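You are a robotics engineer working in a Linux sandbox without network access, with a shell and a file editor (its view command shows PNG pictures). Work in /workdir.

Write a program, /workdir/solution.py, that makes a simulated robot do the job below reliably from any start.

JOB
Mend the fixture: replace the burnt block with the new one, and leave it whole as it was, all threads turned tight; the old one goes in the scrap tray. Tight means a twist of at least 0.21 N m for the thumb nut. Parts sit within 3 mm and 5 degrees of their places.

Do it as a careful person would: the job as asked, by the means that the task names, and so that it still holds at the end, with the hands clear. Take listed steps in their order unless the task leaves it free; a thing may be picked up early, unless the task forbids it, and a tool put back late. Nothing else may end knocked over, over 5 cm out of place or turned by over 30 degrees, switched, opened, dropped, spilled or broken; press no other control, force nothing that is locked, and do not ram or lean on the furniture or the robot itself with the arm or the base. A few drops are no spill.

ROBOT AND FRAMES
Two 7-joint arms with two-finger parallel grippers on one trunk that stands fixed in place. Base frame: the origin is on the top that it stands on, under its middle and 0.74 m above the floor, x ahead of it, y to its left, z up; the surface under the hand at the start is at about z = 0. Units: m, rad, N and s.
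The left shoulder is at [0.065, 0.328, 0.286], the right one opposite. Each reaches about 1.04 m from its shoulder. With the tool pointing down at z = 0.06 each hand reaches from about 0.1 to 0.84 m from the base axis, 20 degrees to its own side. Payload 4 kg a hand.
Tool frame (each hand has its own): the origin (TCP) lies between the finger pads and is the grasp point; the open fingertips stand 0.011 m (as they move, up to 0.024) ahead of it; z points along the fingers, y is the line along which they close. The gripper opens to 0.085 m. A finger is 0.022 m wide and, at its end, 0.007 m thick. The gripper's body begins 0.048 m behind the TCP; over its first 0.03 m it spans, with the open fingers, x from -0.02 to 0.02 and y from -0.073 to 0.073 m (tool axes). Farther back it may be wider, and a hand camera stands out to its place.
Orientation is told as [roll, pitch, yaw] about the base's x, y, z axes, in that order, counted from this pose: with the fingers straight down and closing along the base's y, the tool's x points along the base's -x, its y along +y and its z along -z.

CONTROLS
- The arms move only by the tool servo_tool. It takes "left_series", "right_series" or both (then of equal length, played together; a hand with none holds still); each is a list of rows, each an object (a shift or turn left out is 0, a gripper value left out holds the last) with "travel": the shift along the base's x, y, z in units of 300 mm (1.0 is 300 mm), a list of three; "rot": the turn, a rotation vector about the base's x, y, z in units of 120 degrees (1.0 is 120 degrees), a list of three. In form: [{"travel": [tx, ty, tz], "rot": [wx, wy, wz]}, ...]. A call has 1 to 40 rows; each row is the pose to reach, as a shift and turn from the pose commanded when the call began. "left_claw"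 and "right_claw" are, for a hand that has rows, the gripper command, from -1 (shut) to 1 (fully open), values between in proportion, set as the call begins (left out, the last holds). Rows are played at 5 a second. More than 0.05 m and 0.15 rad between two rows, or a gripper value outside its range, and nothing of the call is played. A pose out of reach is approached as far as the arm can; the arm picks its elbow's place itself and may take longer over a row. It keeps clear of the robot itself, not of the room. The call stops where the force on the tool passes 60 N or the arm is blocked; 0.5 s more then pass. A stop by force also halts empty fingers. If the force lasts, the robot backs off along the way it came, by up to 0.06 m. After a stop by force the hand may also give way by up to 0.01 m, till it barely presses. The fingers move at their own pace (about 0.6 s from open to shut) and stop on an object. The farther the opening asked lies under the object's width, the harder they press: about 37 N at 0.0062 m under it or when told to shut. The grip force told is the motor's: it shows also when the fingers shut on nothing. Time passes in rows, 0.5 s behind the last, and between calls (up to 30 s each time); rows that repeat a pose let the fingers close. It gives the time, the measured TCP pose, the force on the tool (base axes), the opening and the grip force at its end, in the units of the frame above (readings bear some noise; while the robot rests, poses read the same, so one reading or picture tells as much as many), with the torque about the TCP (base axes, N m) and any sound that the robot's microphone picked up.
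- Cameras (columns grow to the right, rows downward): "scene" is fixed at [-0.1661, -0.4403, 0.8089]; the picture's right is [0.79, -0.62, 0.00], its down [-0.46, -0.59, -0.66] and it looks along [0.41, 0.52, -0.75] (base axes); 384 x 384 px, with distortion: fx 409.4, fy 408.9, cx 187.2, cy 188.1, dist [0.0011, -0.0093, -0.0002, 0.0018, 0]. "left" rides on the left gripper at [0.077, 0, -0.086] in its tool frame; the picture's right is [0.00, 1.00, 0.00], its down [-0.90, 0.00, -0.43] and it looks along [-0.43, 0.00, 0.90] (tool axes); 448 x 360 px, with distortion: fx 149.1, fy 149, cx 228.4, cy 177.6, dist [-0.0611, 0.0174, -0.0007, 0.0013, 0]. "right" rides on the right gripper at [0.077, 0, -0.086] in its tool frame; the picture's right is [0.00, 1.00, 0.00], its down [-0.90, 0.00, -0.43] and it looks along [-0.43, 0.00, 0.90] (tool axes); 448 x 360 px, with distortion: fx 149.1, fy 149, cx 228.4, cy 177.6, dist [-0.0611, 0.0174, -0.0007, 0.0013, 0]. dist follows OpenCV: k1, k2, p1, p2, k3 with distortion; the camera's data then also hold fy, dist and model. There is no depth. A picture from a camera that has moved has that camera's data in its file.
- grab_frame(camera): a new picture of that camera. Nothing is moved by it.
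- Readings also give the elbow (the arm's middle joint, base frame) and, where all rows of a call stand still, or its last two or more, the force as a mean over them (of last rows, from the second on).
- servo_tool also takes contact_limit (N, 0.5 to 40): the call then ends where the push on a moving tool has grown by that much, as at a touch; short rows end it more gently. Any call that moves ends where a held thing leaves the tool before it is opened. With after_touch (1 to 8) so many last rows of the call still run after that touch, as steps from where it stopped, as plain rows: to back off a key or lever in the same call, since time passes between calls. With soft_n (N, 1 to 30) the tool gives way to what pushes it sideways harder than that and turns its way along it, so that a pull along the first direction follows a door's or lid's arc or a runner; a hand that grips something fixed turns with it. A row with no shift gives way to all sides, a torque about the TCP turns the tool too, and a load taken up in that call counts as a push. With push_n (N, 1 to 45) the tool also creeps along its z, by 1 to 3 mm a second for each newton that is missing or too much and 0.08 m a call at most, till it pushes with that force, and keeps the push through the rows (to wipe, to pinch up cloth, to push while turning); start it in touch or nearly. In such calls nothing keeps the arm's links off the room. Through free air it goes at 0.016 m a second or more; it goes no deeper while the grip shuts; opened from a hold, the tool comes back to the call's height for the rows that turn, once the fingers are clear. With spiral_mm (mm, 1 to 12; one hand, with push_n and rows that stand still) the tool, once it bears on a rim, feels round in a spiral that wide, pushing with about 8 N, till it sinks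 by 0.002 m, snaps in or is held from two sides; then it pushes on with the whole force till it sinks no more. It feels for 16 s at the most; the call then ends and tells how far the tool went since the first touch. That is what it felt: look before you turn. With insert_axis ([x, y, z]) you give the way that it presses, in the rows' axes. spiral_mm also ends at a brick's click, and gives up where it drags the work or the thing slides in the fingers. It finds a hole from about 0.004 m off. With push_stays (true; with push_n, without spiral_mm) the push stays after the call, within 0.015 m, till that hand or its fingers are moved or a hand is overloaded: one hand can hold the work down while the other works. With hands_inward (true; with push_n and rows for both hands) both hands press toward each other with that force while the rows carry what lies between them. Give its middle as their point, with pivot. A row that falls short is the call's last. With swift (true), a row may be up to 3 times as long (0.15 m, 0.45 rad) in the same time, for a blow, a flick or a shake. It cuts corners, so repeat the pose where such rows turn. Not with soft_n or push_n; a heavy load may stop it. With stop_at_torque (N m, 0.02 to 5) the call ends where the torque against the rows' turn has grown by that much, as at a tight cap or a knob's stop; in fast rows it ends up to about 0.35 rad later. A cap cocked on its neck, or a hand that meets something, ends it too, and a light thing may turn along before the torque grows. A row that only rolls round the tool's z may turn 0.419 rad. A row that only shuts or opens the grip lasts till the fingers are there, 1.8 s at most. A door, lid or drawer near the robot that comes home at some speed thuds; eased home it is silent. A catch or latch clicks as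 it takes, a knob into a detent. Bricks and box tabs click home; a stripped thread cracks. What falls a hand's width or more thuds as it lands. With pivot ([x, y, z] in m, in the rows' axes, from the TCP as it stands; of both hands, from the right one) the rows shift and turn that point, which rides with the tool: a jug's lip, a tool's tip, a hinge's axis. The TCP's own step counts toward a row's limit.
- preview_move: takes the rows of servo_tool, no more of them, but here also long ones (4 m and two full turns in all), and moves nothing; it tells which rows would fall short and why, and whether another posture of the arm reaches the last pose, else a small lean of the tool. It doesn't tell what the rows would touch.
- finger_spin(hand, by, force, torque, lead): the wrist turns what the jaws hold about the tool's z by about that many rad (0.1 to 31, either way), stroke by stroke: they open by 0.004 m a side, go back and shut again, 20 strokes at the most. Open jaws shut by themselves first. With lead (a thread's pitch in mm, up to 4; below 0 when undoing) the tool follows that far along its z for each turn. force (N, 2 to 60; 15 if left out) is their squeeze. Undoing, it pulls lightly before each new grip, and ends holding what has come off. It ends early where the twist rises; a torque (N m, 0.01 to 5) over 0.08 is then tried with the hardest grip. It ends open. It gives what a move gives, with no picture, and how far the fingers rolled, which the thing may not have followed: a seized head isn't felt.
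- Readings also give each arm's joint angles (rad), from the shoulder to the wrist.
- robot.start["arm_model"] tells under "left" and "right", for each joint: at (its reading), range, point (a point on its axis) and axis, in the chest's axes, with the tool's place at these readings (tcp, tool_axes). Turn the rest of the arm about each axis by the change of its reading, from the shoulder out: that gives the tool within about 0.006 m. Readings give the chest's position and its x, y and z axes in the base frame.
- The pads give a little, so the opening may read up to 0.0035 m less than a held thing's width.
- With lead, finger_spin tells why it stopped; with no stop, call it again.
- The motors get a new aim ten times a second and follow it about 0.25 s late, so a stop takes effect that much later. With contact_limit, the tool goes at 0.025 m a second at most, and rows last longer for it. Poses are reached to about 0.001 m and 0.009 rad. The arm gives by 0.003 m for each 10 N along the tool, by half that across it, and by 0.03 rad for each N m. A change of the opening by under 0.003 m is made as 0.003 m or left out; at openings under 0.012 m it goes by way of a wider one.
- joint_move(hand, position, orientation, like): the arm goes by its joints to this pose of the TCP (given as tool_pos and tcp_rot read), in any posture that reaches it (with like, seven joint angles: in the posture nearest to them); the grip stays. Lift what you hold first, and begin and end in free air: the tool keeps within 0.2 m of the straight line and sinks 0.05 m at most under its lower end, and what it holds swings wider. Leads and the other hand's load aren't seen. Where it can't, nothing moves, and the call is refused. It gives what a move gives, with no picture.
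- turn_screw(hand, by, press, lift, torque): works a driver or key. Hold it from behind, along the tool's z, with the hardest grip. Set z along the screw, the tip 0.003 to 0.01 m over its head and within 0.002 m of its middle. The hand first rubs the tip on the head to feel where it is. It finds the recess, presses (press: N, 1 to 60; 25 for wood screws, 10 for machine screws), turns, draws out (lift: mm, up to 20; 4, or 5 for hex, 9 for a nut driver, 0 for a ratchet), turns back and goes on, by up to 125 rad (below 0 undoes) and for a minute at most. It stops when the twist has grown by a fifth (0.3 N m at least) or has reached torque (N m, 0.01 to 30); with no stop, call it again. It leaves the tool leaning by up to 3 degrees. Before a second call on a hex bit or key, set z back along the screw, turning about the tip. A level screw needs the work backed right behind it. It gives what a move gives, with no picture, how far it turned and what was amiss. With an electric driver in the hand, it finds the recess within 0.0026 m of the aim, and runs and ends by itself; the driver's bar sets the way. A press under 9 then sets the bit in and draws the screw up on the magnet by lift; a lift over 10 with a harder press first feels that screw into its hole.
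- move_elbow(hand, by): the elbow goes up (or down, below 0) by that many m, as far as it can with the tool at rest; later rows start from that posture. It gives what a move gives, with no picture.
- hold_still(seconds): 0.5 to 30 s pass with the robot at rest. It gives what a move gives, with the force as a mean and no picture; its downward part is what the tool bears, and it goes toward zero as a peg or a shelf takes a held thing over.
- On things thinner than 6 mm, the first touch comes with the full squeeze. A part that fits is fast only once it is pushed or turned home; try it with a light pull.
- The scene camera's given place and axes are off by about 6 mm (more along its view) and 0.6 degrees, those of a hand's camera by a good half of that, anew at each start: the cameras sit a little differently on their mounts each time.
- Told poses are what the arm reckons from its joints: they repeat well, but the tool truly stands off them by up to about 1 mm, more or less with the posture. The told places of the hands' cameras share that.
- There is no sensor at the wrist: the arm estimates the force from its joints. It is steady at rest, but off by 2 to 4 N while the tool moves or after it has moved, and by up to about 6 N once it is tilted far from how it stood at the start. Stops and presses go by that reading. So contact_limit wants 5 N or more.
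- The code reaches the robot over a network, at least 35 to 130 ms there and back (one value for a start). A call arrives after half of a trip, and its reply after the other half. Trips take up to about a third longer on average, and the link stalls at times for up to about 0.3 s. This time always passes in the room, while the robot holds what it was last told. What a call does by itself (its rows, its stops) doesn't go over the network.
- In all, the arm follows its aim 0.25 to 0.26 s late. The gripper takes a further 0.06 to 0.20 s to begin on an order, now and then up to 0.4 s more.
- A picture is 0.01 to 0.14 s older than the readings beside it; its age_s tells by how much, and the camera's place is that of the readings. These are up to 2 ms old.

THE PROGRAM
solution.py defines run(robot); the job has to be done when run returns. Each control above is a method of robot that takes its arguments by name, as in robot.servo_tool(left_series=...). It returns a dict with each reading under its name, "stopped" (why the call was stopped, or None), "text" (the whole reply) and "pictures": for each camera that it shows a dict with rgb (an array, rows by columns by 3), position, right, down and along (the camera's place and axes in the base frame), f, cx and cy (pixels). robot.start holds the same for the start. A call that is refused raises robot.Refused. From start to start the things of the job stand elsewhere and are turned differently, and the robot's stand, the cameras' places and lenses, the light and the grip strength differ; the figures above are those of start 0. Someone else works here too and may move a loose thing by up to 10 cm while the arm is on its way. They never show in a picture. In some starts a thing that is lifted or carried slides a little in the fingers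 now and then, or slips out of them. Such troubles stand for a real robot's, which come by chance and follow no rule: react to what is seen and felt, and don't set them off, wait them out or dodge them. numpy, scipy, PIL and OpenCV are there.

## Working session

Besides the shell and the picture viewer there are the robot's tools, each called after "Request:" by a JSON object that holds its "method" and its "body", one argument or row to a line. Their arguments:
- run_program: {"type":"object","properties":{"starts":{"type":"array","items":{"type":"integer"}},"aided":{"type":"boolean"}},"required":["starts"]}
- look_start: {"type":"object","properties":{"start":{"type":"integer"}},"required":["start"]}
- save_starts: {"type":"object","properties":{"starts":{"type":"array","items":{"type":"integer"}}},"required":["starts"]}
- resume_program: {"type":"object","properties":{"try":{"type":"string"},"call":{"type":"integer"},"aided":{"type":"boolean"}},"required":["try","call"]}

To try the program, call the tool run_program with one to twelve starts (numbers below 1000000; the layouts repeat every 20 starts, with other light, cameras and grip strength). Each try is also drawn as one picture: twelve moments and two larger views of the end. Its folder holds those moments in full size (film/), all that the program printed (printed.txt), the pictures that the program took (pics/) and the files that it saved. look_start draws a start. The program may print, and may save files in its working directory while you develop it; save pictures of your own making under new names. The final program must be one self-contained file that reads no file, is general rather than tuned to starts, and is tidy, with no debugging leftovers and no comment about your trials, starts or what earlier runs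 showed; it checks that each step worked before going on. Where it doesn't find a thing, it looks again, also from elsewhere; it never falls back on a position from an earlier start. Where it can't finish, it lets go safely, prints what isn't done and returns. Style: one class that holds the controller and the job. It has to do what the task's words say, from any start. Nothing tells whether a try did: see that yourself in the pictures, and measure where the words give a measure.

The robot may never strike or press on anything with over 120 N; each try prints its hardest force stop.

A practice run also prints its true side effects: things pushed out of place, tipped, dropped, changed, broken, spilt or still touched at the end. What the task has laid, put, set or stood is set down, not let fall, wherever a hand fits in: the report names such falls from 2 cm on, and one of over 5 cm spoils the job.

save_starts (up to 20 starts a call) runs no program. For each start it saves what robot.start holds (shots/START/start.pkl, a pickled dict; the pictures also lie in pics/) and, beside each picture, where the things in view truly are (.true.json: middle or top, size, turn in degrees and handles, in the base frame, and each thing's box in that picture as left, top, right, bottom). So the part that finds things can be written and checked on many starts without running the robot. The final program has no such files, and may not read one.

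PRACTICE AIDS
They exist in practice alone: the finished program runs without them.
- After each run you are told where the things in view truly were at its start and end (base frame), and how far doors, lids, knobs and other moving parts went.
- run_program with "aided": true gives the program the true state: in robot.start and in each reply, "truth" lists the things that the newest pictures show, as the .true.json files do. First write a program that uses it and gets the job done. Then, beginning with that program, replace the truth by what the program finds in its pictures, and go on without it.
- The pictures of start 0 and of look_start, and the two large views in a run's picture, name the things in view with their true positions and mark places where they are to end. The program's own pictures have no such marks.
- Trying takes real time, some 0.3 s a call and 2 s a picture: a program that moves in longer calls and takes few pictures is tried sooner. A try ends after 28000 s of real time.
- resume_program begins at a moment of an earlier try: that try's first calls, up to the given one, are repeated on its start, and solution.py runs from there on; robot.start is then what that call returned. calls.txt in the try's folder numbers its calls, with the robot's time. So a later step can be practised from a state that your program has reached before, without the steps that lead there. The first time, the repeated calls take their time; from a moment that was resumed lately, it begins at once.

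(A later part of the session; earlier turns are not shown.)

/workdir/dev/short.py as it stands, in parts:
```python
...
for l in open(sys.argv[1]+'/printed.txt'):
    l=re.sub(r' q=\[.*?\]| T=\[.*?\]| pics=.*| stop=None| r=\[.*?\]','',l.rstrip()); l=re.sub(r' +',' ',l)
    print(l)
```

```bash
cd /workdir; cat runs/011_start0/printed.txt | sed -E 's/ q=\[[^]]*\]//; s/ pics=.*//; s/ stop=None//; s/ +/ /g' | grep -vE "^(move|off| out|relax)|0.251, 0.28" | cut -c1-190 | head -90
```

```text
 white sleeve [0.3, 0.0, 0.015] -90.0 0
 white sleeve [0.271, -0.06, 0.015] -90.0 0
grip 1.4s t=509.8 p=[0.2993, 0.0003, 0.0304] cmd=[0.3, 0.0, 0.03] r=[-0.002, -0.005, -1.567] F=[1.2, -2.5, 0.5] T=[0.45, 0.13, -0.12] gap=0.02 f=36.6
 white sleeve [0.205, 0.191, 0.11] -90.0 0
 white sleeve [0.271, -0.06, 0.015] -90.0 0
sink 1.2s t=515.0 p=[0.2067, 0.1923, 0.1183] cmd=[0.2065, 0.1915, 0.1158] r=[-0.002, 0.0, -1.567] F=[-0.4, -3.8, 4.2] T=[0.37, -0.02, 0.09] gap=0.02 f=36.5
spiral 0.0013 t=520.6 p=[0.2065, 0.1926, 0.1183] cmd=[0.2065, 0.1915, 0.1158] r=[-0.002, -0.002, -1.569] F=[-0.2, -3.7, 4.8] T=[0.52, -0.09, 0.03] gap=0.02 f=37.0
spiral 0.0024 t=526.2 p=[0.2079, 0.192, 0.1186] cmd=[0.2065, 0.1915, 0.1158] r=[0.0, -0.002, -1.569] F=[0.4, -3.6, 4.1] T=[0.29, -0.13, -0.04] gap=0.02 f=36.5
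spiral 0.0035 t=531.8 p=[0.2055, 0.1906, 0.1161] cmd=[0.2065, 0.1915, 0.1158] r=[-0.004, -0.007, -1.567] F=[-1.4, -3.6, -0.2] T=[0.08, 0.02, -0.01] gap=0.02 f=37.3
True
sink 1.2s t=533.5 p=[0.2055, 0.1904, 0.1067] cmd=[0.2055, 0.1906, 0.1038] r=[-0.002, -0.001, -1.568] F=[-0.9, -2.7, 3.2] T=[0.3, -0.11, 0.04] gap=0.02 f=37.1
spiral 0.0013 t=539.1 p=[0.2055, 0.1906, 0.1067] cmd=[0.2055, 0.1906, 0.1038] r=[-0.004, -0.003, -1.568] F=[-1.6, -4.4, 3.9] T=[0.19, 0.02, 0.07] gap=0.02 f=37.3
spiral 0.0024 t=544.7 p=[0.2055, 0.1905, 0.1067] cmd=[0.2055, 0.1906, 0.1038] r=[-0.002, -0.005, -1.569] F=[-0.7, -5.8, 4.1] T=[0.26, -0.04, 0.05] gap=0.02 f=36.5
spiral 0.0035 t=550.2 p=[0.2052, 0.1906, 0.1037] cmd=[0.2055, 0.1906, 0.1038] r=[-0.002, -0.004, -1.569] F=[-1.7, -4.0, -0.6] T=[0.32, -0.1, -0.01] gap=0.02 f=37.0
True
 ins 3.2s t=553.6 p=[0.2051, 0.1907, 0.0666] cmd=[0.2052, 0.1906, 0.0647] r=[-0.002, -0.004, -1.567] F=[-2.6, -4.5, 2.9] T=[0.27, -0.14, -0.08] gap=0.02 f=36.8
 white sleeve [0.205, 0.19, 0.051] -90.0 0
 white sleeve [0.271, -0.06, 0.015] -90.0 0
 white sleeve [0.205, 0.19, 0.051] -90.0 0
 white sleeve [0.271, -0.06, 0.015] -90.0 0
grip 1.7s t=561.6 p=[0.2706, -0.0598, 0.0304] cmd=[0.271, -0.06, 0.03] r=[-0.002, -0.002, -1.568] F=[-0.1, -1.5, -1.1] T=[0.41, -0.04, -0.13] gap=0.02 f=36.4
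 white sleeve [0.205, 0.19, 0.051] -90.0 0
 white sleeve [0.206, 0.07, 0.111] -90.0 0
sink 1.2s t=567.3 p=[0.2072, 0.0702, 0.1182] cmd=[0.2065, 0.07, 0.1158] r=[-0.004, -0.002, -1.569] F=[-0.2, -2.5, 3.9] T=[0.3, -0.04, 0.1] gap=0.02 f=36.9
spiral 0.0013 t=572.9 p=[0.208, 0.07, 0.1182] cmd=[0.2065, 0.07, 0.1158] r=[-0.003, 0.002, -1.569] F=[0.4, -1.6, 4.8] T=[0.12, 0.15, 0.07] gap=0.02 f=37.1
spiral 0.0024 t=578.5 p=[0.2057, 0.07, 0.1157] cmd=[0.2065, 0.07, 0.1158] r=[-0.007, 0.002, -1.567] F=[-3.2, -0.4, -0.7] T=[0.44, -0.13, -0.23] gap=0.02 f=36.7
True
sink 1.2s t=580.4 p=[0.2057, 0.0703, 0.1062] cmd=[0.2057, 0.07, 0.1038] r=[-0.005, 0.002, -1.569] F=[-2.7, -1.1, 2.3] T=[0.15, 0.04, 0.01] gap=0.02 f=36.6
spiral 0.0013 t=586.0 p=[0.2057, 0.0704, 0.1062] cmd=[0.2057, 0.07, 0.1038] r=[-0.005, 0.002, -1.568] F=[-3.0, -0.4, 2.6] T=[0.09, 0.09, -0.03] gap=0.02 f=36.8
spiral 0.0024 t=591.5 p=[0.2057, 0.0702, 0.1062] cmd=[0.2057, 0.07, 0.1038] r=[-0.005, 0.002, -1.566] F=[-3.5, 0.1, 3.7] T=[0.16, -0.04, 0.0] gap=0.02 f=36.3
spiral 0.0035 t=597.1 p=[0.2056, 0.0702, 0.1049] cmd=[0.2057, 0.07, 0.1038] r=[-0.005, 0.002, -1.568] F=[-1.9, 0.0, 0.5] T=[0.34, -0.01, 0.15] gap=0.02 f=36.9
False
 ins 3.5s t=600.7 p=[0.2054, 0.0704, 0.0665] cmd=[0.2056, 0.0702, 0.0651] r=[-0.003, 0.002, -1.567] F=[-2.5, 1.1, 1.6] T=[-0.01, -0.01, -0.01] gap=0.02 f=37.0
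 white sleeve [0.205, 0.19, 0.051] -90.0 0
 white sleeve [0.206, 0.07, 0.051] -90.0 0
 bridge bar [0.1, 0.15, 0.011] -90.0 0
grip 0.9s t=608.2 p=[0.1, 0.1507, 0.0328] cmd=[0.1, 0.15, 0.0325] r=[-0.002, 0.002, -1.568] F=[0.2, -2.0, 0.3] T=[0.25, -0.03, -0.05] gap=0.026 f=29.1
 bridge bar [0.205, 0.13, 0.103] -90.0 0
sink 1.3s t=613.1 p=[0.205, 0.1312, 0.1061] cmd=[0.206, 0.131, 0.1063] r=[-0.003, 0.002, -1.561] F=[-1.4, -1.6, -1.0] T=[0.26, -0.16, -0.02] gap=0.026 f=28.5
True
sink 1.3s t=614.9 p=[0.2052, 0.1313, 0.0967] cmd=[0.205, 0.1312, 0.0943] r=[-0.003, 0.004, -1.561] F=[-1.3, -2.2, 2.9] T=[0.45, -0.17, -0.11] gap=0.026 f=29.0
spiral 0.0013 t=620.6 p=[0.2052, 0.1313, 0.0967] cmd=[0.205, 0.1312, 0.0943] r=[-0.001, 0.005, -1.56] F=[-1.8, -2.2, 4.9] T=[0.35, -0.28, 0.0] gap=0.026 f=29.4
spiral 0.0024 t=626.1 p=[0.2049, 0.1313, 0.0938] cmd=[0.205, 0.1312, 0.0943] r=[-0.002, 0.002, -1.56] F=[-1.4, -3.7, -1.9] T=[0.39, -0.23, -0.12] gap=0.026 f=28.6
True
 ins 2.1s t=628.1 p=[0.2053, 0.1308, 0.0867] cmd=[0.205, 0.13, 0.0855] r=[-0.002, 0.002, -1.569] F=[0.1, -1.1, 0.2] T=[0.37, 0.08, 0.06] gap=0.026 f=28.9
 bridge bar [0.206, 0.13, 0.065] -90.0 0
 thumb nut [0.19, 0.28, 0.008] -5.0 0
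grip 2.1s t=635.9 p=[0.1896, 0.2807, 0.0266] cmd=[0.19, 0.28, 0.0255] r=[-0.004, 0.003, -1.569] F=[-1.3, -1.7, 0.7] T=[0.26, -0.08, -0.13] gap=0.0297 f=36.2
 thumb nut [0.205, 0.189, 0.101] -5.0 0
 ins 2.2s t=641.7 p=[0.2048, 0.1909, 0.1101] cmd=[0.205, 0.19, 0.108] r=[-0.004, 0.003, -1.569] F=[-0.2, -1.8, 3.1] T=[0.43, -0.03, 0.02] gap=0.0297 f=36.1
 thumb nut [0.205, 0.19, 0.091] -6.0 0
 ins 1.5s t=645.5 p=[0.2048, 0.1908, 0.1103] cmd=[0.206, 0.19, 0.108] r=[-0.007, 0.005, -1.567] F=[-2.2, -1.2, 3.5] T=[0.27, -0.01, 0.05] gap=0.0297 f=35.8
 thumb nut [0.205, 0.19, 0.091] -6.0 0
 ins 1.7s t=649.5 p=[0.2073, 0.1908, 0.1149] cmd=[0.207, 0.19, 0.108] r=[-0.005, 0.005, -1.568] F=[-2.0, -4.8, 10.1] T=[0.08, -0.06, 0.06] gap=0.0297 f=36.2
 SHORT/STOP
 thumb nut [0.207, 0.19, 0.096] -6.0 0
 ins 2.1s t=653.1 p=[0.2073, 0.192, 0.1129] cmd=[0.205, 0.191, 0.108] r=[-0.002, 0.011, -1.569] F=[0.4, -4.6, 16.4] T=[0.18, -0.07, 0.06] gap=0.0297 f=34.9
 SHORT/STOP
 thumb nut [0.207, 0.191, 0.095] -8.0 4
 SHORT/STOP
 SHORT/STOP
 ins 1.1s t=656.1 p=[0.2048, 0.1912, 0.1083] cmd=[0.2043, 0.1914, 0.108] r=[0.002, 0.007, -1.571] F=[3.1, -0.3, 1.2] T=[0.43, -0.14, 0.03] gap=0.0292 f=33.6
 thumb nut [0.205, 0.19, 0.091] -11.0 0
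roll 3.8s t=661.0 p=[0.2034, 0.1895, 0.1164] cmd=[0.205, 0.19, 0.117] r=[0.002, -0.01, 1.568] F=[-0.7, -2.4, -2.0] T=[0.46, -0.2, -0.02] gap=0.0292 f=32.6
 ins 3.0s t=662.7 p=[0.203, 0.1894, 0.1126] cmd=[0.205, 0.19, 0.1085] r=[-0.002, -0.016, 1.571] F=[-2.3, -2.1, 7.3] T=[0.1, -0.35, -0.03] gap=0.0288 f=32.6
 SHORT/STOP
 thumb nut [0.203, 0.191, 0.095] 166.0 1
do 2.9s t=664.6 p=[0.2033, 0.1915, 0.1123] cmd=[0.203, 0.1894, 0.1123] r=[0.026, 0.0, 0.002] F=[-0.7, -1.1, 8.0] T=[0.39, -0.22, -0.06] gap=0.0276 f=29.1
 thumb nut [0.204, 0.192, 0.096] 67.0 3
pull 1.3s t=665.7 p=[0.2037, 0.1892, 0.1116] cmd=[0.203, 0.1894, 0.1163] r=[0.019, 0.001, 0.001] F=[0.8, 0.1, 2.0] T=[0.13, -0.17, -0.03] gap=0.0276 f=29.0
 SHORT/STOP
do 2.6s t=668.3 p=[0.2023, 0.1891, 0.112] cmd=[0.203, 0.1894, 0.112] r=[-0.003, 0.021, -1.572] F=[-1.4, -2.6, 0.6] T=[0.42, -0.44, 0.0] gap=0.0276 f=28.7
 thumb nut [0.203, 0.189, 0.096] -24.0 4
pull 1.3s t=669.3 p=[0.2025, 0.1892, 0.116] cmd=[0.203, 0.1894, 0.116] r=[-0.002, 0.023, -1.569] F=[0.0, -1.9, -0.2] T=[0.42, -0.07, -0.06] gap=0.0276 f=28.4
do 3.2s t=672.4 p=[0.2025, 0.1891, 0.112] cmd=[0.203, 0.1894, 0.1117] r=[-0.019, -0.002, -3.138] F=[0.1, -2.3, 0.1] T=[0.52, -0.12, -0.06] gap=0.0276 f=29.3
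 thumb nut [0.202, 0.189, 0.095] -113.0 3
pull 1.2s t=673.5 p=[0.203, 0.1895, 0.1152] cmd=[0.203, 0.1894, 0.1157] r=[-0.019, -0.002, -3.138] F=[0.7, -2.5, -1.0] T=[0.41, -0.05, 0.07] gap=0.0276 f=28.8
back 4.5s t=679.3 p=[0.2029, 0.1901, 0.1115] cmd=[0.203, 0.1894, 0.1117] r=[0.0, -0.023, 1.571] F=[0.5, -1.9, 0.2] T=[0.47, 0.06, -0.09] gap=0.0421 f=0.2
grip 0.9s t=680.3 p=[0.2019, 0.1894, 0.1114] cmd=[0.203, 0.1894, 0.1117] r=[0.0, -0.025, 1.573] F=[-0.5, -2.0, -0.4] T=[0.41, -0.1, -0.08] gap=0.0255 f=0.1
do 4.9s t=685.9 p=[0.2018, 0.1895, 0.1105] cmd=[0.203, 0.1894, 0.1107] r=[-0.023, 0.002, -3.138] F=[-0.8, -2.4, -0.6] T=[0.42, -0.14, -0.08] gap=0.026 f=0.1
 thumb nut [0.157, 0.187, 0.026] -83.0 90
back 4.2s t=690.7 p=[0.2033, 0.1894, 0.1105] cmd=[0.203, 0.1894, 0.1107] r=[-0.002, -0.019, 1.571] F=[0.1, -1.0, -0.3] T=[0.21, 0.02, -0.09] gap=0.0416 f=0.0
grip 0.9s t=691.7 p=[0.2025, 0.1895, 0.1104] cmd=[0.203, 0.1894, 0.1107] r=[0.0, -0.021, 1.572] F=[-0.1, -2.0, -1.9] T=[0.36, 0.06, -0.15] gap=0.0255 f=0.1
do 5.8s t=698.6 p=[0.2022, 0.1891, 0.1105] cmd=[0.203, 0.1894, 0.1098] r=[-0.019, 0.003, -2.754] F=[0.4, -0.4, -0.6] T=[0.21, 0.03, -0.15] gap=0.0255 f=0.2 stop=stopped in row 16 (right hand
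 ['stopped in row 16 (right hand): the torque grew by the amount asked; the commanded pose is now the measured one']
 thumb nut [0.157, 0.187, 0.026] -83.0 90
spin 1.7s t=700.3 p=[0.202, 0.1898, 0.1118] cmd=[0.2022, 0.1891, 0.1105] r=[-0.017, 0.005, -2.754] F=[-1.6, -1.3, -0.4] T=[0.17, -0.24, -0.07] gap=0.0 f=29.6 stop=the grip shut on nothing
 {'by': 1.5, 'lead': 1.25, 'torque': 0.35} ['fingers rolled: 0.0', 'strokes: 0', 'stopped: the grip shut on nothing'] ['stopped', 'text', 'fingers rolled', 'strokes', 'truth', 'pictures']
 thumb nut [0.157, 0.187, 0.026] -83.0 90
```

```bash
cd /workdir && ls && ls runs && cat dev/base.py && cat dev/mont.py && cat dev/short.py && cat solution.py | tail -80
```

```text
dev
pics
runs
shots
solution.py
start0
002_start0
003_start0
004_start0
005_start0
006_start0
007_start0
008_start0
009_start0
010_start0
011_start0
import time, pickle
import numpy as np
from scipy.spatial.transform import Rotation as Rot

DOWN = np.diag([-1.0, 1.0, -1.0])

def rot_of(yaw, pitch=0.0, roll=0.0):
    return Rot.from_euler('z', yaw).as_matrix() @ Rot.from_euler('y', pitch).as_matrix() @ Rot.from_euler('x', roll).as_matrix() @ DOWN

class Arm:
    def __init__(self, robot, hand):
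        self.robot, self.hand = robot, hand
        self.last = robot.start
        self.sync()
        self.log = []
    def pose(self):
        r = self.last
        return np.array(r[self.hand + '_tool_pos']), Rot.from_euler('xyz', r[self.hand + '_tcp_rot']).as_matrix() @ DOWN
    def sync(self):
        self.p, self.R = self.pose()
    def note(self, tag):
        r = self.last; h = self.hand
        print(f"{tag:18s} t={r['time']:.1f} p={r[h+'_tool_pos']} cmd={np.round(self.p,4).tolist()} r={r[h+'_tcp_rot']} F={r[h+'_contact_force']} T={r[h+'_ft_torque']} gap={r[h+'_finger_gap']} f={r[h+'_finger_force']} q={r[h+'_joint angles']} stop={r['stopped']} pics={list(r.get('pictures',{}))}")
    def move(self, p=None, R=None, gap=None, step=0.045, rstep=0.14, hold=0, tag='move', **kw):
        p = self.p if p is None else np.array(p, float)
        R = self.R if R is None else R
        while True:
            d = p - self.p
            w = Rot.from_matrix(R @ self.R.T).as_rotvec()
            n = max(1, int(np.ceil(max(np.linalg.norm(d) / step, np.linalg.norm(w) / rstep))))
            m = min(n, 40 - hold)
            fr = [(i + 1) / n for i in range(m)] + [m / n] * hold
            rows = [{'travel': (d * f / 0.3).tolist(), 'rot': (w * f / np.radians(120)).tolist()} for f in fr]
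            a = {self.hand + '_series': rows}
            if gap is not None:
                a[self.hand + '_claw'] = float(np.clip(gap / 0.085 * 2 - 1, -1, 1))
            t0 = time.time()
            self.last = self.robot.servo_tool(**a, **kw)
            self.p = self.p + d * fr[-1]
            self.R = Rot.from_rotvec(w * fr[-1]).as_matrix() @ self.R
            self.note(tag + f' {time.time()-t0:.1f}s')
            extra = [l for l in self.last['text'].split('\n') if not l.startswith(('left_', 'right_', 'chest', 'time')) and 'allow a turn' not in l]
            if extra: print('    ', extra)
            if self.last['stopped'] or np.linalg.norm(self.pose()[0] - self.p) > 0.004:
                print('   SHORT/STOP')
                self.sync()
                return self.last
            if m == n:
                return self.last
    def snap(self, name):
        t0 = time.time()
        r = self.robot.grab_frame(camera=self.hand)
        pic = r['pictures'][self.hand]
        self.log.append((name, pic, {k: v for k, v in self.last.items() if k not in ('pictures',)}, r.get('truth')))
        return pic
    def save(self):
        pickle.dump(self.log, open('log.pkl', 'wb'))
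    def spin(self, **kw):
        t0 = time.time()
        self.last = self.robot.finger_spin(hand=self.hand, **kw)
        self.note(f'spin {time.time()-t0:.1f}s')
        print('   ', kw, [l for l in self.last['text'].split('\n') if not l.startswith(('left_', 'right_', 'chest', 'time'))], [k for k in self.last if not k.startswith(('left_', 'right_', 'chest', 'time'))])
        self.sync()
    def truth(self, name='', only=''):
        self.snap(name)
        for t in self.log[-1][3]:
            if only in t['name'] and 'centre' in t and 'leaf' not in t['name'] and 'tray' not in t['name']: print('      ', t['name'], t['centre'], t['yaw'], t['tilt'])
    def roll(self, ang, dz=0.0, gap=None, pre=0, hold=0, rstep=0.41, tag='roll', **kw):
        n = max(1, int(np.ceil(abs(ang) / rstep)))
        fr = [0] * pre + [(i + 1) / n for i in range(n)] + [1] * hold
        ax = -self.R[:, 2]
        rows = [{'travel': [0, 0, dz * f / 0.3], 'rot': (ax * ang * f / np.radians(120)).tolist()} for f in fr]
        a = {self.hand + '_series': rows}
        if gap is not None:
            a[self.hand + '_claw'] = float(np.clip(gap / 0.085 * 2 - 1, -1, 1))
        t0 = time.time()
        self.last = self.robot.servo_tool(**a, **kw)
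        self.p = self.p + [0, 0, dz]
        self.R = Rot.from_rotvec(ax * ang).as_matrix() @ self.R
        self.note(tag + f' {time.time()-t0:.1f}s')
        extra = [l for l in self.last['text'].split('\n') if not l.startswith(('left_', 'right_', 'chest', 'time')) and 'allow a turn' not in l]
        if extra: print('    ', extra)
        if self.last['stopped']: self.sync()

def tip(g):
    L = 0.0572
    return 0.024 - (L - np.sqrt(L * L - (g / 2 - 0.005) ** 2))

def settle(A, p, R=None, n=3):
    p = np.array(p, float)
    A.move(p, R, hold=1, tag='to')
    for i in range(n):
        e = p - A.pose()[0]
        if np.abs(e).max() < 0.00025: break
        A.move(A.p + e, hold=1, tag='trim')

def spiral(A, r0, r1, n=24, turns=2):
    a = np.linspace(0, 1, n + 1)[1:]
    pts = [[(r0 + (r1 - r0) * t) * np.cos(2 * np.pi * turns * t), (r0 + (r1 - r0) * t) * np.sin(2 * np.pi * turns * t), 0] for t in a] + [[0, 0, 0]]
    A.last = A.robot.servo_tool(**{A.hand + '_series': [{'travel': (np.array(q) / 0.3).tolist()} for q in pts]})
    A.note(f'spiral {r1}')

def sink(A, z):
    A.move([A.p[0], A.p[1], z - 0.0022], step=0.004, tag='sink')
    for r0, r1 in ((0.0003, 0.0013), (0.0013, 0.0024), (0.0024, 0.0035)):
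        if A.pose()[0][2] < z - 0.0011: return True
        spiral(A, r0, r1)
    return A.pose()[0][2] < z - 0.0011
import sys, pickle, cv2, numpy as np
def mont(log, idx, out, cols=2, sc=2.0, crop=None):
    ims=[]
    for i in idx:
        im=log[i][1]['rgb']
        if crop: im=im[crop[1]:crop[3],crop[0]:crop[2]]
        im=cv2.resize(np.ascontiguousarray(im),None,fx=sc,fy=sc,interpolation=cv2.INTER_CUBIC)
        cv2.putText(im,f'{i} {log[i][0]}',(5,18),0,0.6,(255,255,0),2)
        ims.append(im)
    H=max(i.shape[0] for i in ims); W=max(i.shape[1] for i in ims)
    ims=[np.pad(i,((0,H-i.shape[0]),(0,W-i.shape[1]),(0,0))) for i in ims]
    while len(ims)%cols: ims.append(np.zeros_like(ims[0]))
    M=np.vstack([np.hstack(ims[r:r+cols]) for r in range(0,len(ims),cols)])
    cv2.imwrite(out,M[...,::-1])
if __name__=='__main__':
    log=pickle.load(open(sys.argv[1]+'/log.pkl','rb'))
    idx=eval(sys.argv[2]); cols=int(sys.argv[3]) if len(sys.argv)>3 else 2; sc=float(sys.argv[4]) if len(sys.argv)>4 else 2
    crop=eval(sys.argv[5]) if len(sys.argv)>5 else None
    mont(log,[i for i in idx if i<len(log)],sys.argv[6] if len(sys.argv)>6 else '/tmp/m.png',cols,sc,crop)
import sys,re
for l in open(sys.argv[1]+'/printed.txt'):
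    l=re.sub(r' q=\[.*?\]| T=\[.*?\]| pics=.*| stop=None| r=\[.*?\]','',l.rstrip()); l=re.sub(r' +',' ',l)
    print(l)
        if A.pose()[0][2] < z - 0.0011: return True
        spiral(A, r0, r1)
    return A.pose()[0][2] < z - 0.0011

def find(A, name, near):
    A.truth('find ' + name, name)
    c = [np.array(t['centre']) for t in A.log[-1][3] if name in t['name']]
    return min(c, key=lambda c: np.linalg.norm(c[:2] - near[:2]))

def pick(A, name, xy, z, gap, shut, R):
    for k in range(3):
        A.move([A.p[0], A.p[1], 0.14])
        A.move([xy[0], xy[1], 0.14], R, gap=gap)
        xy = find(A, name, np.array(xy))
        A.move([xy[0], xy[1], z + 0.03])
        A.move([xy[0], xy[1], z], hold=1)
        A.move(gap=shut, hold=1, tag='grip')
        g = A.last['right_finger_gap']
        A.move([xy[0], xy[1], 0.14], step=0.02)
        if A.last['right_finger_gap'] > g - 0.002: return

def run(robot):
    robot.start = robot.hold_still(seconds=0.5)
    A = Arm(robot, 'right')
    Y = rot_of(-np.pi / 2)
    if A.last['right_finger_gap'] < 0.019:
        A.move(gap=0.035, hold=1)
    for xy, y in (((0.3, 0.0), 0.19), ((0.271, -0.06), 0.07)):
        if y < 0.1 or A.last['right_finger_gap'] > 0.03: pick(A, 'sleeve', xy, 0.03, 0.035, 0.0, Y)
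        A.move([0.205, y, 0.125], Y)
        o = find(A, 'sleeve', A.p) - A.pose()[0]
        if abs(o[1]) < 0.002: o[1] = 0
        A.move([0.2065, y - o[1] + 0.0015 * (y > 0.1), 0.122])
        print(sink(A, 0.118))
        A.move([A.pose()[0][0], A.pose()[0][1], 0.11])
        print(sink(A, 0.106))
        A.move([A.pose()[0][0], A.pose()[0][1], 0.1])
        A.move([A.p[0], A.p[1], 0.05 - o[2]], step=0.004, hold=1, tag='  ins', contact_limit=20)
        if A.last['stopped'] and A.p[2] > 0.1: return A.save()
        A.move(gap=0.035, hold=1)
        A.truth('sleeve in', 'sleeve')
    pick(A, 'bar', (0.10, 0.15), 0.0325, 0.042, 0.02, Y)
    A.move([0.205, 0.13, 0.125])
    A.truth('hover bar', 'bar')
    A.move([0.206, 0.131, 0.113], rot_of(-np.pi / 2 + 0.012))
    print(sink(A, 0.1085))
    A.move([A.pose()[0][0], A.pose()[0][1], 0.1])
    print(sink(A, 0.0965))
    A.move([A.pose()[0][0], A.pose()[0][1], 0.092], Y)
    A.move([0.205, 0.13, 0.0855], step=0.004, hold=1, tag='  ins', contact_limit=20)
    A.move(gap=0.042, hold=1)
    A.truth('bar in', 'bar')
    pick(A, 'nut', (0.19, 0.28), 0.0255, 0.045, 0.022, Y)
    A.move([0.205, 0.19, 0.12])
    o = find(A, 'nut', A.p)
    for d in ((0, 0), (1, 0), (2, 0), (0, 1), (0, 2)):
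        A.move([0.205 + d[0] / 1000, 0.19 + d[1] / 1000, 0.117], hold=1, tag=f'off {d}')
        A.move([A.p[0], A.p[1], 0.108], step=0.002, hold=1, tag='  ins')
        A.truth('nut try', 'nut')
        A.move([A.p[0], A.p[1], 0.117], step=0.005, tag='  out')
    A.move([0.205, 0.19, 0.117], hold=1)
    A.roll(np.pi)
    A.move([0.205, 0.19, 0.1085], step=0.002, hold=1, tag='  ins')
    S = 1.5 * np.pi
    A.truth('nut on', 'nut')
    for i in range(3):
        A.roll(-S / 3, dz=-0.00125 / 4, tag='do')
        A.truth('nut on', 'nut')
        p = A.p.copy()
        A.move(p + [0, 0, 0.004], hold=1, tag='pull')
        A.move(p, hold=1, tag='relax')
    for i in range(10):
        A.roll(S, gap=0.042, pre=1, tag='back')
        A.roll(0, gap=0.026, tag='grip')
        A.roll(-S, dz=-0.00125 * 0.75, tag='do', stop_at_torque=0.2, rstep=0.3)
        A.truth('nut on', 'nut')
        if A.last['stopped']: break
    A.spin(by=1.5, lead=1.25, torque=0.35)
    A.truth('nut on', 'nut')
    A.save()
```

```bash
cd /workdir && cat shots/0/pics/000_scene.true.json | python3 -m json.tool | head -150; tail -20 runs/007_start0/calls.txt; tail -30 runs/011_start0/calls.txt
```

```text
{
    "time_s": 0.0,
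    "things": [
        {
            "name": "new block",
            "centre": [
                0.192,
                -0.017,
                0.013
            ],
            "size": [
                0.048,
                0.03,
                0.025
            ],
            "yaw": 38.0,
            "tilt": 0,
            "foot_top_z": [
                0.0,
                0.025
            ],
            "box": [
                189,
                230,
                205,
                252
            ]
        },
        {
            "name": "nest plate",
            "centre": [
                0.205,
                0.13,
                0.033
            ],
            "size": [
                0.152,
                0.056,
                0.01
            ],
            "yaw": -90.0,
            "tilt": 0,
            "foot_top_z": [
                0.028,
                0.038
            ],
            "box": [
                138,
                177,
                191,
                220
            ]
        },
        {
            "name": "bridge bar",
            "centre": [
                0.205,
                0.13,
                0.065
            ],
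            "size": [
                0.152,
                0.026,
                0.022
            ],
            "yaw": -90.0,
            "tilt": 0,
            "foot_top_z": [
                0.054,
                0.076
            ],
            "box": [
                141,
                168,
                186,
                207
            ]
        },
        {
            "name": "white sleeve",
            "centre": [
                0.205,
                0.19,
                0.051
            ],
            "size": [
                0.02,
                0.02,
                0.03
            ],
            "yaw": -90.0,
            "tilt": 0,
            "foot_top_z": [
                0.036,
                0.066
            ],
            "box": [
                146,
                176,
                153,
                183
            ]
        },
        {
            "name": "white sleeve",
            "centre": [
                0.205,
                0.07,
                0.051
            ],
            "size": [
                0.02,
                0.02,
                0.03
            ],
            "yaw": -90.0,
            "tilt": 0,
            "foot_top_z": [
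                0.036,
                0.066
            ],
            "box": [
                174,
                204,
                182,
                212
            ]
        },
        {
            "name": "thumb nut",
            "centre": [
                0.205,
                0.19,
                0.083
            ],
            "size": [
                0.03,
                0.03,
                0.015
            ],
            "yaw": -90.0,
            "tilt": 0,
            "foot_top_z": [
                0.076,
                0.091
            ],
            "box": [
                143,
                162,
                155,
327 552.5 s servo_tool
328 552.6 s grab_frame
329 554.3 s servo_tool
330 555.7 s servo_tool
331 557.6 s servo_tool
332 558.8 s servo_tool
333 558.9 s grab_frame
334 559.9 s servo_tool
335 562.0 s servo_tool
336 563.4 s servo_tool
337 563.5 s grab_frame
338 564.5 s servo_tool
339 565.9 s servo_tool
340 567.0 s servo_tool
341 567.1 s grab_frame
342 568.0 s servo_tool
343 569.4 s servo_tool
344 571.2 s servo_tool
345 572.4 s servo_tool
346 572.4 s grab_frame
373 654.9 s servo_tool
374 656.1 s servo_tool
375 656.2 s grab_frame
376 657.1 s servo_tool
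377 658.1 s servo_tool
378 661.0 s servo_tool
379 662.7 s servo_tool
380 662.8 s grab_frame
381 664.6 s servo_tool
382 664.7 s grab_frame
383 665.7 s servo_tool
384 666.6 s servo_tool
385 668.3 s servo_tool
386 668.3 s grab_frame
387 669.3 s servo_tool
388 670.3 s servo_tool
389 672.4 s servo_tool
390 672.5 s grab_frame
391 673.5 s servo_tool
392 674.5 s servo_tool
393 679.3 s servo_tool
394 680.3 s servo_tool
395 685.9 s servo_tool
396 686.0 s grab_frame
397 690.7 s servo_tool
398 691.7 s servo_tool
399 698.6 s servo_tool
400 698.7 s grab_frame
401 700.3 s finger_spin
402 700.4 s grab_frame
```

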